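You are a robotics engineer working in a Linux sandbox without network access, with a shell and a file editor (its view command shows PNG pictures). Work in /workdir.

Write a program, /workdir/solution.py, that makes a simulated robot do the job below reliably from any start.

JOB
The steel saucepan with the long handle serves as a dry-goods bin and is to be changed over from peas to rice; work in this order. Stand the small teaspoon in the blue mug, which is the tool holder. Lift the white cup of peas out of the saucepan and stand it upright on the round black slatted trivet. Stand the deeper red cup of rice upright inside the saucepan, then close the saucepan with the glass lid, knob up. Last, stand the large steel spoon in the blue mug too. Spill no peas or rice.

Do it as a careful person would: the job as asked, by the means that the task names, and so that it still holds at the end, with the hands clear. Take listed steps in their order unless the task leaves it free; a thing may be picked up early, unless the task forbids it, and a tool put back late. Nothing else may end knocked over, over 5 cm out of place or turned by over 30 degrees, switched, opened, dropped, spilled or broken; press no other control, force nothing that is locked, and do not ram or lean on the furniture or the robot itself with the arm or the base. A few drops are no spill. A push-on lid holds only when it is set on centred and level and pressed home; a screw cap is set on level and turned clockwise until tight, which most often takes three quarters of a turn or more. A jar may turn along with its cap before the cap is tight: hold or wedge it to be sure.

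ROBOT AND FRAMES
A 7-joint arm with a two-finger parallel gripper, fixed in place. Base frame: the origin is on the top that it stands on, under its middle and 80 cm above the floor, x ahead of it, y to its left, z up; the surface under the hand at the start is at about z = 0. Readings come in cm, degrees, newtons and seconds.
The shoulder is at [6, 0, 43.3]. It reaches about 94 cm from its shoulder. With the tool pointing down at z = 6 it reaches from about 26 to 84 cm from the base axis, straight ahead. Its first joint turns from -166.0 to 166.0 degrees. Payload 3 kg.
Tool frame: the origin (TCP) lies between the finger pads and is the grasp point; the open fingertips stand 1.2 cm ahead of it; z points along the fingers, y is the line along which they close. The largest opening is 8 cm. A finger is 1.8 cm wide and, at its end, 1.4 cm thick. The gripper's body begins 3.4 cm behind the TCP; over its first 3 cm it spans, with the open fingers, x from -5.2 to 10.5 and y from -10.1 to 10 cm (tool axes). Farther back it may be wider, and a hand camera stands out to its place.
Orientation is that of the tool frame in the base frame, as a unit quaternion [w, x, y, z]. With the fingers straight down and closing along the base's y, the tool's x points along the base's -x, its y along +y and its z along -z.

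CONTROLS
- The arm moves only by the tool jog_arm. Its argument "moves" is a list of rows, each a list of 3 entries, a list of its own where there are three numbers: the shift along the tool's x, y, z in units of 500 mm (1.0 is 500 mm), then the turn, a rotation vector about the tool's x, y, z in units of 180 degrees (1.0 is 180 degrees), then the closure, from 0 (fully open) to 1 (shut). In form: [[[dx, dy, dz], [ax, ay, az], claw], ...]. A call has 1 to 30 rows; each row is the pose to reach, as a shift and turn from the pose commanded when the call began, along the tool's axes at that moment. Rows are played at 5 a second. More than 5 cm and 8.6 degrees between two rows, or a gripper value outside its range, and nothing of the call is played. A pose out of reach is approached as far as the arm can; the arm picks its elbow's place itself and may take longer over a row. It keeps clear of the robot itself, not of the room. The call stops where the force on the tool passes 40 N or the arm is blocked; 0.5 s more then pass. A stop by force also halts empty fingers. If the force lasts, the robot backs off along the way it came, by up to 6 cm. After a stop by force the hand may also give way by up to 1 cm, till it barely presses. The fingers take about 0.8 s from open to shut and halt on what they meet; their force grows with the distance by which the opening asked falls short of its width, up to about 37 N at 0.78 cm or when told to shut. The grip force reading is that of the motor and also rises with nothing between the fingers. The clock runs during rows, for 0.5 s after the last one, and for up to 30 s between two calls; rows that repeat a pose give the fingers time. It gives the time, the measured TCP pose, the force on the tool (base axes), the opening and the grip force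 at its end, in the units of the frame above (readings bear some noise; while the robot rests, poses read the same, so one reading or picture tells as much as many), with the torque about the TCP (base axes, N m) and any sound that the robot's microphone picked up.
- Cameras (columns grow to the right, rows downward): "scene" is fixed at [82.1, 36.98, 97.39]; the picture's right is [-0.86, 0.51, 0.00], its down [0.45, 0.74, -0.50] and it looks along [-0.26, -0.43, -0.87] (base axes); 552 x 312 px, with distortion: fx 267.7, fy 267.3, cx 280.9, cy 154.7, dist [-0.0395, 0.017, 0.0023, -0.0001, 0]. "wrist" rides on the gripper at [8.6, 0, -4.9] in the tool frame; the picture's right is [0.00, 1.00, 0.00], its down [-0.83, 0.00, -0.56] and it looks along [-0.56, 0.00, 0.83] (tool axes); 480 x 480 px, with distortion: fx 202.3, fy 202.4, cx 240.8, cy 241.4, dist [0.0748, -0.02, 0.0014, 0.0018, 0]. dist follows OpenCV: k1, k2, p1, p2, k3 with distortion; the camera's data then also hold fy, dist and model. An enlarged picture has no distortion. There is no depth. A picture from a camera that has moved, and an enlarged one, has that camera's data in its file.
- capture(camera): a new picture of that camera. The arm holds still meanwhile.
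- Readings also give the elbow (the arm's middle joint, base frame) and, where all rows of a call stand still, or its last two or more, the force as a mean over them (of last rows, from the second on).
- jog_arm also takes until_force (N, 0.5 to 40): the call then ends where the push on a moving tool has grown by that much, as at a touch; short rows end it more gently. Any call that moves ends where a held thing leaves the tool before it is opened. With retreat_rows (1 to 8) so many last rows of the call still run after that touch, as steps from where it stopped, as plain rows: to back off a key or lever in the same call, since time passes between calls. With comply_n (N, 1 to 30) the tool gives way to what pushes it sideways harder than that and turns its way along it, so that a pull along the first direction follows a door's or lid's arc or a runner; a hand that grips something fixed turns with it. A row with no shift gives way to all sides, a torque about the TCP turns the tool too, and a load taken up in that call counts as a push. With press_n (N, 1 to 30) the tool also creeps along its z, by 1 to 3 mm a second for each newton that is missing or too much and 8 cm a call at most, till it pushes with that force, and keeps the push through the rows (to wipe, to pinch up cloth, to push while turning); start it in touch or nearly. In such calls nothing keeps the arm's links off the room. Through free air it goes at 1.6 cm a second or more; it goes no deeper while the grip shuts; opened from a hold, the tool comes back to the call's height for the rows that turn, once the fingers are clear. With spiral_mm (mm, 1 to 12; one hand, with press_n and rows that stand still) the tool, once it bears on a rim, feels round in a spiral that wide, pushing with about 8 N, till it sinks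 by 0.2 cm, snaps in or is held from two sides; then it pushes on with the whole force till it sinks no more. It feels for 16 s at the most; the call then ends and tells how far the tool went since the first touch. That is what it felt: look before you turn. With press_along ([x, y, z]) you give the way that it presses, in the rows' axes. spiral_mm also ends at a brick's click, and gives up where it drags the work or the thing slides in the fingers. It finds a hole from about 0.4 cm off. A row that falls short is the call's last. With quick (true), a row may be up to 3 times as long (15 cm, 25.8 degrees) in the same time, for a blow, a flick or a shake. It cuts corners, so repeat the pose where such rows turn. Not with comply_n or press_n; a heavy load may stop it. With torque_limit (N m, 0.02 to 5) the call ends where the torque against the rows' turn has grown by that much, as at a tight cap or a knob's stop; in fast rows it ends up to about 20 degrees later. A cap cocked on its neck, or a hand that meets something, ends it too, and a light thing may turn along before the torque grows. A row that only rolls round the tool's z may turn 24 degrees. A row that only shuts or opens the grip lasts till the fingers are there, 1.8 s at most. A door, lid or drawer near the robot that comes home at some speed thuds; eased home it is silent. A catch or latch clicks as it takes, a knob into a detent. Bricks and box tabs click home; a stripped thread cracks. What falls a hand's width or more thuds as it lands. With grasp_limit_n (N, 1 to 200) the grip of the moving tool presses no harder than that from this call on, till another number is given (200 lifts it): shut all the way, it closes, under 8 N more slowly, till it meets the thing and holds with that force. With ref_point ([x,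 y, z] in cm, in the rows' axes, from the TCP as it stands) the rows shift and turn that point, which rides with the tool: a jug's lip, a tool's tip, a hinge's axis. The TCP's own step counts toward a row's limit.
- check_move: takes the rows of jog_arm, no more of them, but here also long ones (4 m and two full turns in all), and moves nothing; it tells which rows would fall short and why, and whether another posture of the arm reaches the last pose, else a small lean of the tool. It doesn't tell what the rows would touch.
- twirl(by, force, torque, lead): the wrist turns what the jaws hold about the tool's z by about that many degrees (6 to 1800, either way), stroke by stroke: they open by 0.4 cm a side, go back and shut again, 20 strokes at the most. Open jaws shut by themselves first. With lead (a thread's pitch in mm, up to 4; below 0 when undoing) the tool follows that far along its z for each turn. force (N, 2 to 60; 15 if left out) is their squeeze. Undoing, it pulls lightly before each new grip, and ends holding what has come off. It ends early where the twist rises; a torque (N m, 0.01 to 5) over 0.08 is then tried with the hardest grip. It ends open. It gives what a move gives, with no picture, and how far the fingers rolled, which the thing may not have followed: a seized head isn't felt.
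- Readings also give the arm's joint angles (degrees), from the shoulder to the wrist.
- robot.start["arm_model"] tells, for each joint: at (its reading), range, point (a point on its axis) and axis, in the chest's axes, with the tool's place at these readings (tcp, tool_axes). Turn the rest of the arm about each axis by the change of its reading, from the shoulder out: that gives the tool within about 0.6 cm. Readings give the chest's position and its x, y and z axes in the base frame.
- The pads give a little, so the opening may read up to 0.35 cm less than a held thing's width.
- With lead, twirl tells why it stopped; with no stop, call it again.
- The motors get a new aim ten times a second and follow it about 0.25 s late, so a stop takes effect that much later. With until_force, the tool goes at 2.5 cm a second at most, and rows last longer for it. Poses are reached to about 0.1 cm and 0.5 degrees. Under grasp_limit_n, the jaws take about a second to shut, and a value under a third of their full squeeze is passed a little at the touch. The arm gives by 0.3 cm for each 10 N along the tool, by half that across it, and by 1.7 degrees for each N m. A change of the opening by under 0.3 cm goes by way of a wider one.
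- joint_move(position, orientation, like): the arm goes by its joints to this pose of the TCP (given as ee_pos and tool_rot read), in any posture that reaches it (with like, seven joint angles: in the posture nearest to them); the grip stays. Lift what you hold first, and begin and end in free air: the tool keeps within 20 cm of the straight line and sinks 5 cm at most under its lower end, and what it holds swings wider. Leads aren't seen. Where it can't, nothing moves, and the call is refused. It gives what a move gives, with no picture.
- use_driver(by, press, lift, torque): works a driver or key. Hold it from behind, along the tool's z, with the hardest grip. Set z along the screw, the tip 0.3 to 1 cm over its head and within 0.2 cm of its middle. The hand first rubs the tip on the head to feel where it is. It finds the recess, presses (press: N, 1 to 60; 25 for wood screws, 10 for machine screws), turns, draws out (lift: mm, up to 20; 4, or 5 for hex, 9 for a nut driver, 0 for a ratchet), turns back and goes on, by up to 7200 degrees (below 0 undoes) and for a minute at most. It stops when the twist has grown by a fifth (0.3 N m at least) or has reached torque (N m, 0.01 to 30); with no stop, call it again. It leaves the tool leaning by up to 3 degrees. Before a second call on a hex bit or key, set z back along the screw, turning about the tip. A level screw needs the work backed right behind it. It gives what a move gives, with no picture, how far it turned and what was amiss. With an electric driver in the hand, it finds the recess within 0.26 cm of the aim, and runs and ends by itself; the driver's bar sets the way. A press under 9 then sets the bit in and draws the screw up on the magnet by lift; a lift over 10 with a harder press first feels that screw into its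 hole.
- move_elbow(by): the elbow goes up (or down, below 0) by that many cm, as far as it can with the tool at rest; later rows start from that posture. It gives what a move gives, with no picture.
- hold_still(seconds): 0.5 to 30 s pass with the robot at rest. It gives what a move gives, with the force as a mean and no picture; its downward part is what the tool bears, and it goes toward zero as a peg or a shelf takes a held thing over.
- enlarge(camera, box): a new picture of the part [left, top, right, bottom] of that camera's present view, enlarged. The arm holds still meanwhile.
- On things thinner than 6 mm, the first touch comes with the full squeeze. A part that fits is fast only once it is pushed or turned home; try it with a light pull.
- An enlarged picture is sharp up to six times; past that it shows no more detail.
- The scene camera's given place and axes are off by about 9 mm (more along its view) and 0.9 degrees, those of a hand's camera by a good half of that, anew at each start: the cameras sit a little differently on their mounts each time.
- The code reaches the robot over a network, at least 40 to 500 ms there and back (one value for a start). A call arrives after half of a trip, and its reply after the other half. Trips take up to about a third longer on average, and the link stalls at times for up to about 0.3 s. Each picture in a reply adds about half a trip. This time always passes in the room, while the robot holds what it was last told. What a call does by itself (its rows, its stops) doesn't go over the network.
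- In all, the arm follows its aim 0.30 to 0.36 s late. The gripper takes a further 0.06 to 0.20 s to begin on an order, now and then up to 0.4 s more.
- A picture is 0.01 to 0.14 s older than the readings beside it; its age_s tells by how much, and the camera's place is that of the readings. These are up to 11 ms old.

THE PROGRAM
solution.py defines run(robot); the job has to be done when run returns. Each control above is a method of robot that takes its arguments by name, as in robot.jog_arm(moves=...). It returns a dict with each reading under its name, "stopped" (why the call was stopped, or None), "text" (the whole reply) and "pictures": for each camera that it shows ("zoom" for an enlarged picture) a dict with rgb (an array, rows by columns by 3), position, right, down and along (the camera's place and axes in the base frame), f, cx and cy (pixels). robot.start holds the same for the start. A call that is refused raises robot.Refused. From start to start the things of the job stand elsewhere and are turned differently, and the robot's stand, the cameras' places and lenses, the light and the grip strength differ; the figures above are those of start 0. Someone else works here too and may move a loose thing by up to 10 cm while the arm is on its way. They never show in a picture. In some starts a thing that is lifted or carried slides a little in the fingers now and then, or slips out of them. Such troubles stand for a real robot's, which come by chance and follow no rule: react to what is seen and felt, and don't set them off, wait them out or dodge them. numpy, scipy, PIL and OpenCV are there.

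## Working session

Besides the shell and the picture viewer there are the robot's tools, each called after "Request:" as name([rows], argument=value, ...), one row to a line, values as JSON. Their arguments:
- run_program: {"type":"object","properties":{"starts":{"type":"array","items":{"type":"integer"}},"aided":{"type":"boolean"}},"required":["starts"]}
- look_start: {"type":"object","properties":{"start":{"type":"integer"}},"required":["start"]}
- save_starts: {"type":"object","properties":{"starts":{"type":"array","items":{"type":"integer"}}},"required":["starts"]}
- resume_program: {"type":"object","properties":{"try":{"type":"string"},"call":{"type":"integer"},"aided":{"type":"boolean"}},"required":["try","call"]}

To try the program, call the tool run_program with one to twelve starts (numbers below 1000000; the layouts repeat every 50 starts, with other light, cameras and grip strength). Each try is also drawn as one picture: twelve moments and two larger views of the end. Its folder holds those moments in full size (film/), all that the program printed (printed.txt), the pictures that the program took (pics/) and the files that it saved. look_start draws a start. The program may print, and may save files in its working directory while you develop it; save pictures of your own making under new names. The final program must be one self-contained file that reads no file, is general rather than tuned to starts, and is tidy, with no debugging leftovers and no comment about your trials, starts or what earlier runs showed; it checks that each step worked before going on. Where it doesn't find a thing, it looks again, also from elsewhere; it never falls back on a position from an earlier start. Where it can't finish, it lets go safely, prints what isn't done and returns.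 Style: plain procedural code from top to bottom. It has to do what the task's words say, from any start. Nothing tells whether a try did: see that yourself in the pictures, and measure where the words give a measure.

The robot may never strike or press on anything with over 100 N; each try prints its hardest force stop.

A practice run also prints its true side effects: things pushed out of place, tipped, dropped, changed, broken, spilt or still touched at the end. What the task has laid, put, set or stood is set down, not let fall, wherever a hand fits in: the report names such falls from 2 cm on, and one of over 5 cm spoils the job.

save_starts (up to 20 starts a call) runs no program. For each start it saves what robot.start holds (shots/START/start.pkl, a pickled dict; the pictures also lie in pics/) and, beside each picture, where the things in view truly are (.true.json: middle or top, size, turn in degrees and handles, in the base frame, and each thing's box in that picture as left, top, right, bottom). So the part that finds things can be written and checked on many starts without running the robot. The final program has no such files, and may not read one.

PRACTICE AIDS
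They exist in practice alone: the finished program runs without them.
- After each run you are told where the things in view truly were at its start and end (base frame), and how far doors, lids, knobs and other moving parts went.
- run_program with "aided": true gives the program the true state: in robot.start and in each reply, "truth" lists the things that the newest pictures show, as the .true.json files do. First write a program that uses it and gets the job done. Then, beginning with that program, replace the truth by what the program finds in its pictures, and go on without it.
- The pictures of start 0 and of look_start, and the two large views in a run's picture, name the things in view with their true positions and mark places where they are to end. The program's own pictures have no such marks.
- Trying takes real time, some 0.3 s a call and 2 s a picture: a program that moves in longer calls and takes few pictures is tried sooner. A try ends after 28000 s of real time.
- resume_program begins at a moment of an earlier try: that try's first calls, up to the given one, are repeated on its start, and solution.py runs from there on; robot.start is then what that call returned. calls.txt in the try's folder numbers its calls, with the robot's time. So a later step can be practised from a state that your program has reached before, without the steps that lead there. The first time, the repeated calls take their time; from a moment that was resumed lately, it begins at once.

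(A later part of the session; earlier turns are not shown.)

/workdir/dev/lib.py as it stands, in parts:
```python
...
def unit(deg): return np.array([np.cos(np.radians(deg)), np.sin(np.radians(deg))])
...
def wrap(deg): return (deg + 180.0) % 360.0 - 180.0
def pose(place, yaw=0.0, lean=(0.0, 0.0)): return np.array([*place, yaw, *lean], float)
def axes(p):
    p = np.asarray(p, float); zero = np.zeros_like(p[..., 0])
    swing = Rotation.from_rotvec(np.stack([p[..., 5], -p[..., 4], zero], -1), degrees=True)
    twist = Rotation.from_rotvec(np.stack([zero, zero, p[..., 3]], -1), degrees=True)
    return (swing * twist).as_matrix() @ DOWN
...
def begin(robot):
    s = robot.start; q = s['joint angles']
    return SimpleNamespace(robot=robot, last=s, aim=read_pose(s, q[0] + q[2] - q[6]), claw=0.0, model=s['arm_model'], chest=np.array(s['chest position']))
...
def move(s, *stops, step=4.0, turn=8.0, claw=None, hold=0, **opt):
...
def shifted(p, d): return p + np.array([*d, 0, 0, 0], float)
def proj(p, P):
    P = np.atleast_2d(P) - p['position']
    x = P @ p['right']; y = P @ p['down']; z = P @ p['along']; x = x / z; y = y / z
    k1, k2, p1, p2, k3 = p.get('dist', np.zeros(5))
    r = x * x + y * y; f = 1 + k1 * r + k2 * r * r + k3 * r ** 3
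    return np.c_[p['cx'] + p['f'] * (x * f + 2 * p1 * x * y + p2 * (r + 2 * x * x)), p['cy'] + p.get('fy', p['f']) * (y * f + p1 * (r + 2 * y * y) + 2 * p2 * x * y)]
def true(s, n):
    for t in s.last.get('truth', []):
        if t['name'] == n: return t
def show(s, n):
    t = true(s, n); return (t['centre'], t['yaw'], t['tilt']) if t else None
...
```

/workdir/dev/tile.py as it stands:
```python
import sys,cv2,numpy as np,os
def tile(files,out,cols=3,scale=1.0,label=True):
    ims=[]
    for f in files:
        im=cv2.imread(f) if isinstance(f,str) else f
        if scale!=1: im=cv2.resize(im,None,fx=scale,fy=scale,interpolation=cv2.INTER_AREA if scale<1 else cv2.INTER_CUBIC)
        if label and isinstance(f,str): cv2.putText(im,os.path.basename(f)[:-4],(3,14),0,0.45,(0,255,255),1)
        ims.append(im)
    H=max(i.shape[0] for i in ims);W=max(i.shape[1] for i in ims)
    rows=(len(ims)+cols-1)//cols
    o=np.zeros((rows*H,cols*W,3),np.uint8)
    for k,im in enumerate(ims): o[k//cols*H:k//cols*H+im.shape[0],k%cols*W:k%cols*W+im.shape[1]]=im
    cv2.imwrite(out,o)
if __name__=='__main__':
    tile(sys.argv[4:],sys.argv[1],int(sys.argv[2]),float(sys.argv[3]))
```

View /workdir/dev/a.png

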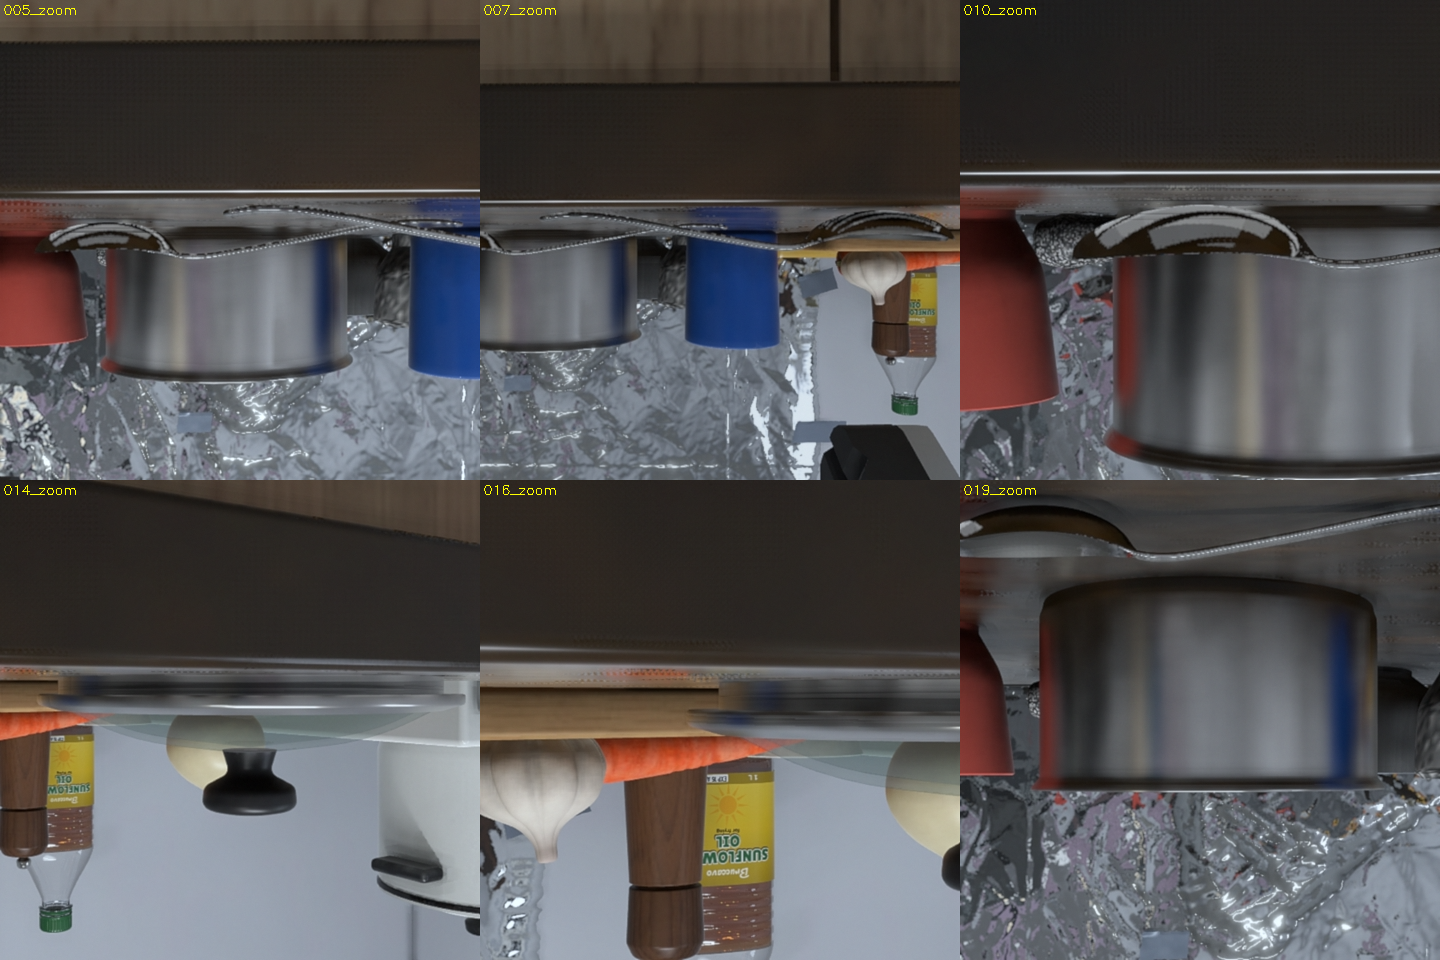

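```bash
cd /workdir; cat > dev/util.py <<'E'
import json,cv2,numpy as np,sys
sys.path.insert(0,'/workdir/dev')
from lib import proj
from tile import tile
def loadpic(f):
    j=json.load(open(f.replace('.png','.json')))
    p={k:(np.array(v,float) if isinstance(v,list) else v) for k,v in j.items()}
    p['rgb']=cv2.imread(f)[:,:,::-1].copy();return p
def plane(p,o,ex,ey,xr,yr,res):
    xs=np.arange(xr[0],xr[1],res);ys=np.arange(yr[1],yr[0],-res)
    X,Y=np.meshgrid(xs,ys);P=np.array(o)+X[...,None]*np.array(ex)+Y[...,None]*np.array(ey)
    uv=proj(p,P.reshape(-1,3)).reshape(*X.shape,2).astype(np.float32)
    im=cv2.remap(p['rgb'][:,:,::-1],uv[...,0],uv[...,1],cv2.INTER_CUBIC)
    im=(255*(im/255.)**0.6).astype(np.uint8)
    for x in range(int(np.ceil(xr[0])),int(xr[1])+1):
        c=int((x-xr[0])/res);im[::6,c:c+1]=(0,255,0);cv2.putText(im,str(x),(c+2,12),0,0.4,(0,255,255),1)
    for y in range(int(np.ceil(yr[0])),int(yr[1])+1):
        r=int((yr[1]-y)/res);im[r:r+1,::6]=(0,255,0);cv2.putText(im,str(y),(2,r-2),0,0.4,(0,255,255),1)
    return im
E
python3 - <<'E'
import sys;sys.path.insert(0,'dev')
from util import *
P='runs/012_start17/pics/'
a=plane(loadpic(P+'005_zoom.png'),[49.7,-0.1,0],[-1,0,0],[0,0,1],(-11,11),(-1,3),0.016)
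c=np.radians(9)
b=plane(loadpic(P+'007_zoom.png'),[56.6,11.9,0],[np.cos(c),np.sin(c),0],[0,0,1],(-11,11),(-1,3),0.016)
p=loadpic(P+'014_zoom.png');v=np.array([85.2,1.5,0])-p['position'];v[2]=0;v/=np.linalg.norm(v)
d=plane(p,[85.2,1.5,0],[-v[1],v[0],0],[0,0,1],(-11,11),(-1,6.5),0.016)
print(p['position'],loadpic(P+'005_zoom.png')['position'],loadpic(P+'019_zoom.png')['position'])
e=plane(loadpic(P+'019_zoom.png'),[47,-19,0],[1,0,0],[0,0,1],(-11,11),(7,10.5),0.016)
cv2.imwrite('dev/a.png',np.vstack([a,b,d,e]))
E
```

```text
[64.87 29.03  0.29] [51.95 31.    1.01] [51.97 30.89  8.4 ]
```

View /workdir/dev/a.png

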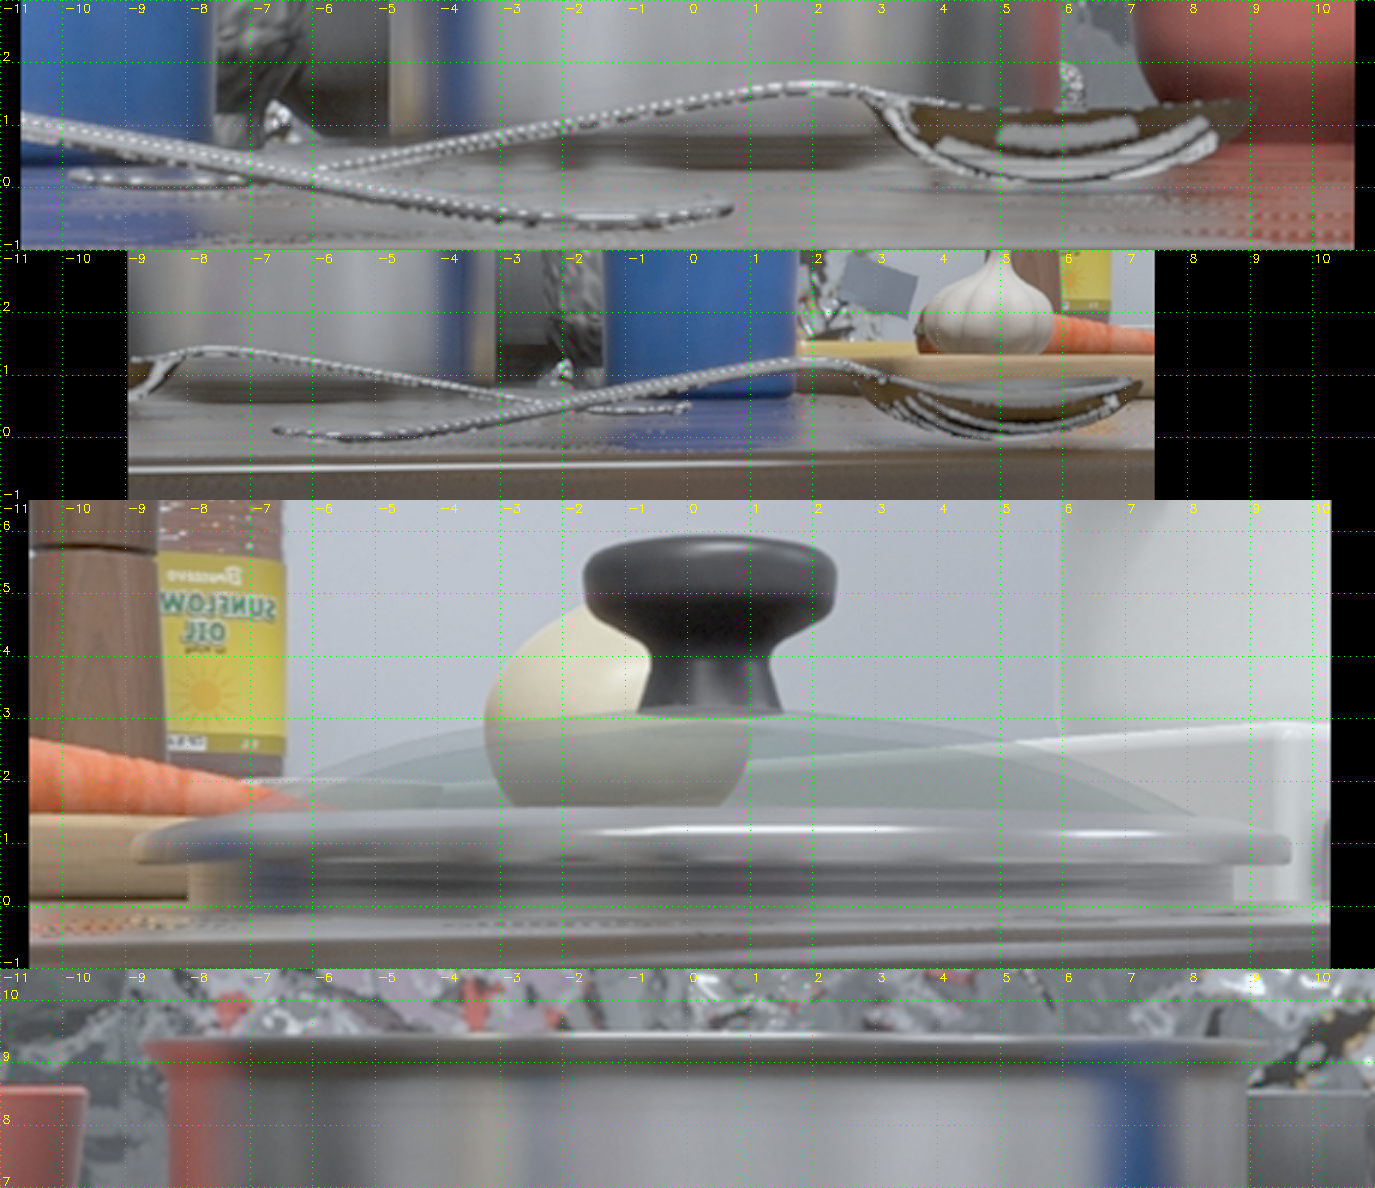

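```bash
cd /workdir
cat dev/lib.py > solution.py; cat >> solution.py <<'E'
def run(robot):
    s=begin(robot)
    move(s,pose([55,5,32]))
    for name,L in [('teaspoon',14.0),('spoon',18.9)]:
      for e,F in [(1.2,1.5),(2.0,1.5),(3.0,1.5),(1.2,3),(2.0,3),(3.0,3)]:
        s.last=robot.capture(camera='scene') if true(s,name) is None else s.last
        t=true(s,name);c=np.array(t['centre'][:2]);d=unit(t['yaw']);yaw=wrap(t['yaw']+180-45)+45
        if t['tilt']>10: print('bad',t);break
        g=c-d*(L/2-e)
        move(s,pose([*g,12],yaw),claw=0.6,grasp_limit_n=200);move(s,pose([*g,2.0],yaw))
        move(s,pose([*g,0.5],yaw),step=0.15,until_force=2);z=s.last['ee_pos'][2]
        move(s,claw=1,hold=8,grasp_limit_n=F);w=s.last['grip_width']
        r=L-e-1.0;a0=s.aim.copy()
        arc=[shifted(a0,[*(d*r*(1-np.cos(a))),r*np.sin(a)]) for a in np.radians(np.arange(5,86,5))]
        move(s,*arc,shifted(arc[-1],[0,0,3.5]),step=0.8,hold=3);h=show(s,name);top=s.last['ee_pos']
        move(s,hold=4,grasp_limit_n=200);h2=show(s,name)
        print(name,e,F,'z',z,'w',w,s.last['grip_width'],'hang',np.round(np.array(h[0])-top,1).tolist(),h[2],h2[2])
        move(s,hold=2,grasp_limit_n=8)
        lean=s.aim.copy();lean[4:]=d*15
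        move(s,shifted(lean,[*(-d*3),-1.5]),*[p+np.array([0,0,0.1,0,*(d*15*min(1,(p[2]-a0[2])/5))]) for p in arc[-5::-1]],shifted(a0,[0,0,0.15]),step=1.5)
        move(s,claw=0.6,hold=3);move(s,shifted(s.aim,[0,0,10]))
E
```

```text
(no output)
```

Request:
run_program(starts=[26], aided=true)

```text
start 26: the program ran to its end; ended at 373 s after 135 calls; force stops 1, the hardest at 40 N; side effects: none; picture: runs/013_start26/film.png
truly, at the start (base frame, cm): teaspoon middle [50.7, 8.1, 0.7], turned 10.0 degrees; mug middle [71.3, -22.6, 4.8], turned 91.0 degrees; cup of peas middle [57.0, -19.0, 4.3], turned 180.0 degrees; trivet middle [25.9, 3.4, 0.9], turned -23.0 degrees; cup of rice middle [39.3, -23.2, 4.3], turned -23.0 degrees; saucepan middle [57.0, -27.3, 4.9], turned -90.0 degrees; saucepan lid middle [91.7, -1.3, 2.9], turned 6.0 degrees; spoon middle [72.2, 2.4, 0.9], turned 74.0 degrees; aluminium pot middle [15.0, -41.5, 18.4], turned -180.0 degrees; left burner knob middle [15.0, -18.9, 5.1], turned to 0.0 degrees (shut 0.0, open 160.0); quail egg middle [12.9, -46.3, 20.3], turned -171.0 degrees; burner cap middle [15.0, -41.5, 10.8], turned 180.0 degrees; pan support middle [13.7, -41.5, 11.0], turned 180.0 degrees; skimmer middle [6.3, -38.5, 24.2], turned 149.0 degrees; pestle middle [45.0, -55.0, 1.9], turned -180.0 degrees
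truly, at the end (base frame, cm): teaspoon middle [50.2, 8.4, 0.7], turned 10.0 degrees; mug middle [71.3, -22.6, 4.8], turned 91.0 degrees; cup of peas middle [57.0, -19.0, 4.3], turned 180.0 degrees; trivet middle [25.9, 3.4, 0.9], turned -23.0 degrees; cup of rice middle [39.3, -23.2, 4.3], turned -23.0 degrees; saucepan middle [57.0, -27.3, 4.9], turned -90.0 degrees; saucepan lid middle [91.7, -1.3, 2.9], turned 6.0 degrees; spoon middle [72.2, 2.2, 0.9], turned 75.0 degrees; garlic bulb middle [88.0, -21.0, 4.4], turned -160.0 degrees; mortar middle [75.0, -38.0, 4.3], turned 180.0 degrees; wooden board middle [98.0, -25.0, 0.9], turned -178.0 degrees; carrot middle [98.0, -31.0, 3.4], turned -172.0 degrees; onion middle [108.0, -20.0, 5.7], turned -180.0 degrees; peeled quail egg middle [88.8, -43.3, 1.7], turned 0.0 degrees
truly, parts that move: left burner knob turns from 0 (shut) to 160 (open) degrees: 0 at the start, 0 to 0 on the way, 0 at the end
teaspoon 1.2 1.5 z 1.24 w 0.88 0.84 hang [1.2, 0.2, -7.0] 80 80
teaspoon 2.0 1.5 z 1.23 w 0.89 0.8 hang [1.5, 0.3, -6.5] 71 71
teaspoon 3.0 1.5 z 1.25 w 0.81 0.78 hang [1.0, 0.2, -5.5] 74 74
teaspoon 1.2 3 z 1.25 w 0.87 0.87 hang [5.6, 1.0, -0.5] 2 2
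teaspoon 2.0 3 z 1.23 w 0.84 0.84 hang [5.0, 0.9, -0.5] 0 0
teaspoon 3.0 3 z 1.22 w 0.71 0.71 hang [4.0, 0.7, -0.6] 0 0
spoon 1.2 1.5 z 1.25 w 1.21 1.16 hang [0.3, 0.8, -9.4] 88 88
spoon 2.0 1.5 z 1.25 w 1.2 1.17 hang [0.2, 0.3, -9.4] 87 87
spoon 3.0 1.5 z 1.25 w 1.2 1.15 hang [0.4, 1.5, -7.9] 76 76
spoon 1.2 3 z 1.25 w 1.22 1.17 hang [0.2, 0.9, -9.4] 87 87
spoon 2.0 3 z 1.24 w 1.24 1.16 hang [0.5, 1.6, -8.9] 77 78
spoon 3.0 3 z 1.23 w 1.19 1.13 hang [0.4, 1.6, -7.9] 76 76
```

```bash
cd /workdir
grep -n -i -E "stop|force" runs/013_start26/calls.txt | head -5
cat dev/lib.py > solution.py; cat >> solution.py <<'E'
def hinge(tip,yaw,pitch,lean):
    a=np.radians(pitch);d=unit(yaw)
    h=4.3+14.45*np.sin(a)-4.18*np.cos(a);l=17.7*np.cos(a)+1.28*np.sin(a)
    p=pose([*(np.array(tip)-d*l),h],yaw+180,d*lean)
    p[:3]-=1.08*axes(p)[:,2]
    return p
def run(robot):
    s=begin(robot)
    move(s,pose([55,5,32]))
    name,L,e,F='spoon',18.9,1.2,1.5
    t=true(s,name);c=np.array(t['centre'][:2]);d=unit(t['yaw']);yaw=wrap(t['yaw']+180-45)+45
    g=c-d*(L/2-e)
    move(s,pose([*g,12],yaw),claw=0.6,grasp_limit_n=200);move(s,pose([*g,2.0],yaw))
    move(s,pose([*g,0.5],yaw),step=0.15,until_force=2)
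    move(s,claw=1,hold=8,grasp_limit_n=F)
    r=L-e-1.0;a0=s.aim.copy()
    arc=[shifted(a0,[*(d*r*(1-np.cos(a))),r*np.sin(a)]) for a in np.radians(np.arange(5,86,5))]
    move(s,*arc,shifted(arc[-1],[0,0,4.5]),step=0.8,hold=3)
    move(s,hold=4,grasp_limit_n=8)
    print(move(s,pose([74,3,23],180,[0,0]),turn=6),show(s,name),s.last['joint angles'])
    tip=[78,3]
    print(move(s,pose([74,3,23],180,[20,0]),hinge(tip,0,65,25),*[hinge(tip,0,a,35) for a in (55,45,35,25)],step=1.5),show(s,name))
    move(s,hold=4,grasp_limit_n=200)
    s.last=robot.capture(camera='wrist');print(show(s,name),show(s,'saucepan lid'),s.last['ee_pos'],s.aim)
E
```

```text
(no output)
```

Request:
run_program(starts=[26], aided=true)

```text
start 26: the program crashed; ended at 43 s after 13 calls; force stops 0; side effects: dessert spoon is still touched; picture: runs/014_start26/film.png
truly, at the start (base frame, cm): teaspoon middle [50.7, 8.1, 0.7], turned 10.0 degrees; mug middle [71.3, -22.6, 4.8], turned 91.0 degrees; cup of peas middle [57.0, -19.0, 4.3], turned 180.0 degrees; trivet middle [25.9, 3.4, 0.9], turned -23.0 degrees; cup of rice middle [39.3, -23.2, 4.3], turned -23.0 degrees; saucepan middle [57.0, -27.3, 4.9], turned -90.0 degrees; saucepan lid middle [91.7, -1.3, 2.9], turned 6.0 degrees; spoon middle [72.2, 2.4, 0.9], turned 74.0 degrees; aluminium pot middle [15.0, -41.5, 18.4], turned -180.0 degrees; left burner knob middle [15.0, -18.9, 5.1], turned to 0.0 degrees (shut 0.0, open 160.0); quail egg middle [12.9, -46.3, 20.3], turned -171.0 degrees; burner cap middle [15.0, -41.5, 10.8], turned 180.0 degrees; pan support middle [13.7, -41.5, 11.0], turned 180.0 degrees; skimmer middle [6.3, -38.5, 24.2], turned 149.0 degrees; pestle middle [45.0, -55.0, 1.9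], turned -180.0 degrees
truly, at the end (base frame, cm): teaspoon middle [50.7, 8.1, 0.7], turned 10.0 degrees; mug middle [71.3, -22.6, 4.8], turned 91.0 degrees; cup of peas middle [57.0, -19.0, 4.3], turned 180.0 degrees; trivet middle [25.9, 3.4, 0.9], turned -23.0 degrees; cup of rice middle [39.3, -23.2, 4.3], turned -23.0 degrees; saucepan middle [57.0, -27.3, 4.9], turned -90.0 degrees; saucepan lid middle [91.7, -1.3, 2.9], turned 6.0 degrees; spoon middle [68.8, 3.0, 4.0], turned 0.0 degrees; garlic bulb middle [88.0, -21.0, 4.4], turned -160.0 degrees; mortar middle [75.0, -38.0, 4.3], turned 180.0 degrees
truly, parts that move: left burner knob turns from 0 (shut) to 160 (open) degrees: 0 at the start, 0 to 0 on the way, 0 at the end
True ([74.7, 3.0, 13.9], -6.0, 88) [-34.7, 47.9, 45.5, 94.2, -40.3, 55.4, -154.5]
True ([68.8, 3.0, 4.0], 0.0, 25)
Traceback (most recent call last):
  File "solution.py", line 82, in run
    s.last=robot.capture(camera='wrist');print(show(s,name),show(s,'saucepan lid'),s.last['ee_pos'],s.aim)
                                                                                   ~~~~~~^^^^^^^^^^
KeyError: 'ee_pos'
```

```bash
cd /workdir; R=$(ls -d runs/* | tail -1); tail -1 $R/calls.txt; P=$R/pics; python3 dev/tile.py dev/a.png 2 1 $(ls $P/*.png | tail -n +3) $(ls $R/film/*.png | tail -1)
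```

```text
13 43.3 s capture
```

View /workdir/dev/a.png

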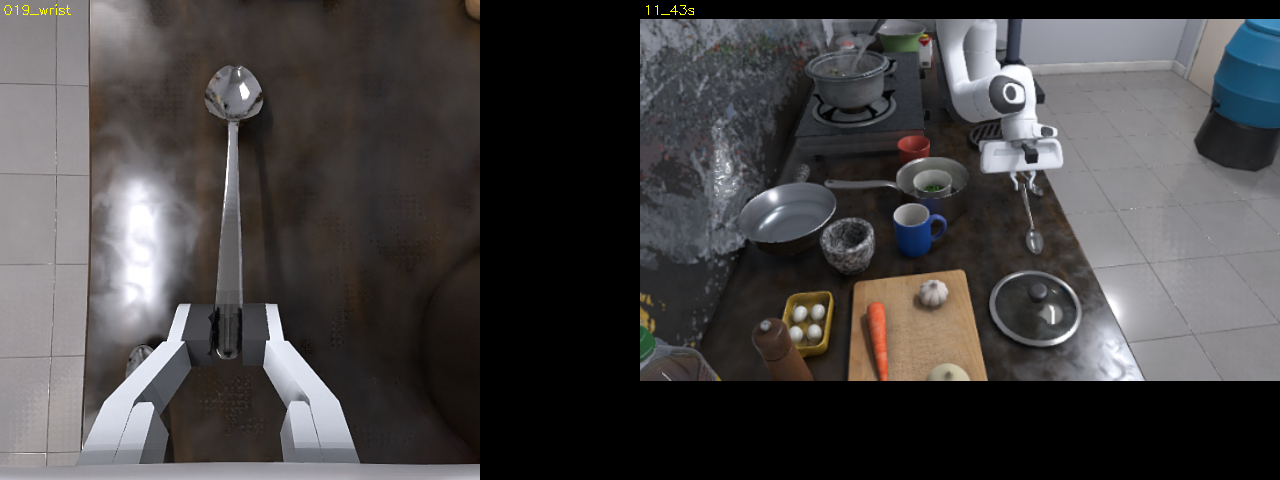

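```bash
cd /workdir; echo ------; cat solution.py; ls runs dev
```

```text
------
import numpy as np, cv2
from types import SimpleNamespace
from scipy.spatial.transform import Rotation

DOWN = np.diag([-1.0, 1.0, -1.0])
def unit(deg): return np.array([np.cos(np.radians(deg)), np.sin(np.radians(deg))])
def bearing(v): return np.degrees(np.arctan2(v[1], v[0]))
def wrap(deg): return (deg + 180.0) % 360.0 - 180.0
def pose(place, yaw=0.0, lean=(0.0, 0.0)): return np.array([*place, yaw, *lean], float)
def axes(p):
    p = np.asarray(p, float); zero = np.zeros_like(p[..., 0])
    swing = Rotation.from_rotvec(np.stack([p[..., 5], -p[..., 4], zero], -1), degrees=True)
    twist = Rotation.from_rotvec(np.stack([zero, zero, p[..., 3]], -1), degrees=True)
    return (swing * twist).as_matrix() @ DOWN
def read_pose(reply, yaw_near):
    w, x, y, z = reply['tool_rot']; R = Rotation.from_quat([x, y, z, w]).as_matrix()
    side = np.hypot(*R[:2, 2]); lean = R[:2, 2] / max(side, 1e-9) * np.degrees(np.arctan2(side, -R[2, 2]))
    twist = (axes(pose([0, 0, 0], 0, lean)) @ DOWN).T @ R @ DOWN
    return pose(reply['ee_pos'], yaw_near + wrap(bearing(twist[:, 0]) - yaw_near), lean)
def begin(robot):
    s = robot.start; q = s['joint angles']
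    return SimpleNamespace(robot=robot, last=s, aim=read_pose(s, q[0] + q[2] - q[6]), claw=0.0, model=s['arm_model'], chest=np.array(s['chest position']))
def rows_for(origin, poses, claw):
    R = axes(origin)
    return [[(R.T @ (p[:3] - origin[:3]) / 50).tolist(), (Rotation.from_matrix(R.T @ axes(p)).as_rotvec() / np.pi).tolist(), float(claw)] for p in poses]
def between(a, stops, step, turn):
    out = []
    for b in stops:
        d = b - a; n = int(np.ceil(max(np.linalg.norm(d[:3]) / step, (abs(d[3]) + np.hypot(*d[4:])) / turn, 1e-6)))
        out += [a + d * k / n for k in range(1, n + 1)]; a = b
    return out
def move(s, *stops, step=4.0, turn=8.0, claw=None, hold=0, **opt):
    s.claw = s.claw if claw is None else claw
    path = between(s.aim, stops or [s.aim], step, turn); path += [path[-1]] * hold
    while path:
        n = 20 if len(path) > 20 and abs(path[min(29, len(path) - 1)][3:] - s.aim[3:]).sum() > 170 else 30
        part, path = path[:n], path[n:]
        s.last = s.robot.jog_arm(moves=rows_for(s.aim, part, s.claw), **opt)
        s.aim = part[-1]
        if s.last['stopped'] or 'out of reach' in s.last['text'] or 'press_n' in opt:
            s.aim = read_pose(s.last, s.aim[3]); return False
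    return True
def shifted(p, d): return p + np.array([*d, 0, 0, 0], float)
def proj(p, P):
    P = np.atleast_2d(P) - p['position']
    x = P @ p['right']; y = P @ p['down']; z = P @ p['along']; x = x / z; y = y / z
    k1, k2, p1, p2, k3 = p.get('dist', np.zeros(5))
    r = x * x + y * y; f = 1 + k1 * r + k2 * r * r + k3 * r ** 3
    return np.c_[p['cx'] + p['f'] * (x * f + 2 * p1 * x * y + p2 * (r + 2 * x * x)), p['cy'] + p.get('fy', p['f']) * (y * f + p1 * (r + 2 * y * y) + 2 * p2 * x * y)]
def true(s, n):
    for t in s.last.get('truth', []):
        if t['name'] == n: return t
def show(s, n):
    t = true(s, n); return (t['centre'], t['yaw'], t['tilt']) if t else None
def zoom(s, cam, P, w):
    p = s.robot.capture(camera=cam)['pictures'][cam] if cam == 'wrist' else s.robot.start['pictures'][cam]
    u, v = proj(p, P)[0]; h = w if cam == 'wrist' else w * .57
    s.last = s.robot.enlarge(camera=cam, box=[int(u - w), int(v - h), int(u + w), int(v + h)])
def hinge(tip,yaw,pitch,lean):
    a=np.radians(pitch);d=unit(yaw)
    h=4.3+14.45*np.sin(a)-4.18*np.cos(a);l=17.7*np.cos(a)+1.28*np.sin(a)
    p=pose([*(np.array(tip)-d*l),h],yaw+180,d*lean)
    p[:3]-=1.08*axes(p)[:,2]
    return p
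def run(robot):
    s=begin(robot)
    move(s,pose([55,5,32]))
    name,L,e,F='spoon',18.9,1.2,1.5
    t=true(s,name);c=np.array(t['centre'][:2]);d=unit(t['yaw']);yaw=wrap(t['yaw']+180-45)+45
    g=c-d*(L/2-e)
    move(s,pose([*g,12],yaw),claw=0.6,grasp_limit_n=200);move(s,pose([*g,2.0],yaw))
    move(s,pose([*g,0.5],yaw),step=0.15,until_force=2)
    move(s,claw=1,hold=8,grasp_limit_n=F)
    r=L-e-1.0;a0=s.aim.copy()
    arc=[shifted(a0,[*(d*r*(1-np.cos(a))),r*np.sin(a)]) for a in np.radians(np.arange(5,86,5))]
    move(s,*arc,shifted(arc[-1],[0,0,4.5]),step=0.8,hold=3)
    move(s,hold=4,grasp_limit_n=8)
    print(move(s,pose([74,3,23],180,[0,0]),turn=6),show(s,name),s.last['joint angles'])
    tip=[78,3]
    print(move(s,pose([74,3,23],180,[20,0]),hinge(tip,0,65,25),*[hinge(tip,0,a,35) for a in (55,45,35,25)],step=1.5),show(s,name))
    move(s,hold=4,grasp_limit_n=200)
    s.last=robot.capture(camera='wrist');print(show(s,name),show(s,'saucepan lid'),s.last['ee_pos'],s.aim)
dev:
a.png
b.png
base.py
lib.py
m0.png
m1.png
mont.py
tile.py
util.py

runs:
002_start1
004_start1
005_start15
006_start2
007_start17
008_start17
009_start17
010_start17
011_start17
012_start17
013_start26
014_start26
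```

View /workdir/start0/pics/000_scene.png

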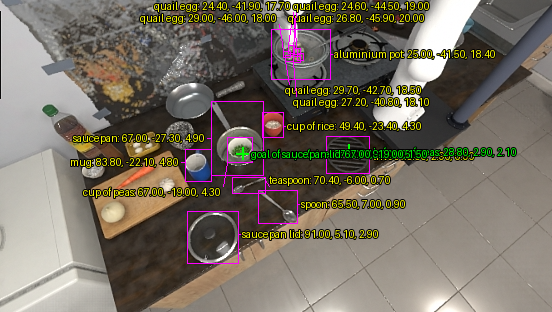

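```bash
cd /workdir; ls runs/014_start26 runs/014_start26/*; cat runs/014_start26/calls.txt; cat shots/2/pics/*scene.true.json | head -60; cat dev/util.py dev/tile.py
```

```text
runs/014_start26/calls.txt
runs/014_start26/film.png
runs/014_start26/printed.txt
runs/014_start26/solution.py

runs/014_start26:
calls.txt
film
film.png
pics
printed.txt
solution.py

runs/014_start26/film:
00_0s.png
01_6s.png
02_6s.png
03_14s.png
04_20s.png
05_20s.png
06_26s.png
07_26s.png
08_37s.png
09_43s.png
10_43s.png
11_43s.png

runs/014_start26/pics:
000_scene.json
000_scene.png
000_wrist.json
000_wrist.png
019_wrist.json
019_wrist.png
1 2.4 s jog_arm
2 6.0 s jog_arm
3 7.3 s jog_arm
4 9.4 s jog_arm
5 13.5 s jog_arm
6 20.3 s jog_arm
7 23.7 s jog_arm
8 25.4 s jog_arm
9 30.2 s jog_arm
10 36.6 s jog_arm
11 41.4 s jog_arm
12 43.1 s jog_arm
13 43.3 s capture
{"time_s": 0.0, "things": [{"name": "teaspoon", "centre": [85.3, 1.9, 0.7], "size": [14.0, 2.9, 1.4], "yaw": 6.0, "tilt": 0, "foot_top_z": [0.0, 1.4], "handles": [[83.4, 1.7, 0.7]], "box": [254, 165, 279, 190]}, {"name": "mug", "centre": [92.5, -19.9, 4.8], "size": [11.6, 7.8, 9.5], "yaw": -86.0, "tilt": 0, "foot_top_z": [0.0, 9.5], "handles": [[92.9, -25.3, 5.6]], "box": [200, 135, 227, 167]}, {"name": "cup of peas", "centre": [77.0, -19.0, 4.3], "size": [9.6, 9.4, 7.5], "yaw": 180.0, "tilt": 0, "foot_top_z": [0.5, 8.0], "box": [231, 114, 256, 137]}, {"name": "trivet", "centre": [45.6, 5.2, 0.9], "size": [18.0, 18.0, 1.8], "yaw": 26.0, "tilt": 0, "foot_top_z": [0.0, 1.8], "box": [318, 107, 361, 140]}, {"name": "cup of rice", "centre": [60.0, -20.8, 4.3], "size": [9.0, 8.8, 8.5], "yaw": -166.0, "tilt": 0, "foot_top_z": [0.0, 8.5], "box": [259, 91, 281, 117]}, {"name": "saucepan", "centre": [77.0, -27.4, 4.9], "size": [34.4, 17.8, 9.7], "yaw":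 -90.0, "tilt": 0, "foot_top_z": [0.0, 9.7], "handles": [[77.0, -38.3, 8.5]], "box": [200, 90, 266, 151]}, {"name": "saucepan lid", "centre": [119.1, -0.5, 2.9], "size": [18.0, 18.0, 5.8], "yaw": 90.0, "tilt": 0, "foot_top_z": [0.0, 5.8], "handles": [[119.1, -0.5, 5.2]], "box": [158, 211, 216, 266]}, {"name": "spoon", "centre": [80.0, -6.5, 0.9], "size": [18.9, 3.9, 1.8], "yaw": 2.0, "tilt": 0, "foot_top_z": [0.0, 1.8], "handles": [[77.4, -6.6, 0.8]], "box": [242, 142, 278, 171]}]}import json,cv2,numpy as np,sys
sys.path.insert(0,'/workdir/dev')
from lib import proj
from tile import tile
def loadpic(f):
    j=json.load(open(f.replace('.png','.json')))
    p={k:(np.array(v,float) if isinstance(v,list) else v) for k,v in j.items()}
    p['rgb']=cv2.imread(f)[:,:,::-1].copy();return p
def plane(p,o,ex,ey,xr,yr,res):
    xs=np.arange(xr[0],xr[1],res);ys=np.arange(yr[1],yr[0],-res)
    X,Y=np.meshgrid(xs,ys);P=np.array(o)+X[...,None]*np.array(ex)+Y[...,None]*np.array(ey)
    uv=proj(p,P.reshape(-1,3)).reshape(*X.shape,2).astype(np.float32)
    im=cv2.remap(p['rgb'][:,:,::-1],uv[...,0],uv[...,1],cv2.INTER_CUBIC)
    im=(255*(im/255.)**0.6).astype(np.uint8)
    for x in range(int(np.ceil(xr[0])),int(xr[1])+1):
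        c=int((x-xr[0])/res);im[::6,c:c+1]=(0,255,0);cv2.putText(im,str(x),(c+2,12),0,0.4,(0,255,255),1)
    for y in range(int(np.ceil(yr[0])),int(yr[1])+1):
        r=int((yr[1]-y)/res);im[r:r+1,::6]=(0,255,0);cv2.putText(im,str(y),(2,r-2),0,0.4,(0,255,255),1)
    return im
import sys,cv2,numpy as np,os
def tile(files,out,cols=3,scale=1.0,label=True):
    ims=[]
    for f in files:
        im=cv2.imread(f) if isinstance(f,str) else f
        if scale!=1: im=cv2.resize(im,None,fx=scale,fy=scale,interpolation=cv2.INTER_AREA if scale<1 else cv2.INTER_CUBIC)
        if label and isinstance(f,str): cv2.putText(im,os.path.basename(f)[:-4],(3,14),0,0.45,(0,255,255),1)
        ims.append(im)
    H=max(i.shape[0] for i in ims);W=max(i.shape[1] for i in ims)
    rows=(len(ims)+cols-1)//cols
    o=np.zeros((rows*H,cols*W,3),np.uint8)
    for k,im in enumerate(ims): o[k//cols*H:k//cols*H+im.shape[0],k%cols*W:k%cols*W+im.shape[1]]=im
    cv2.imwrite(out,o)
if __name__=='__main__':
    tile(sys.argv[4:],sys.argv[1],int(sys.argv[2]),float(sys.argv[3]))
```

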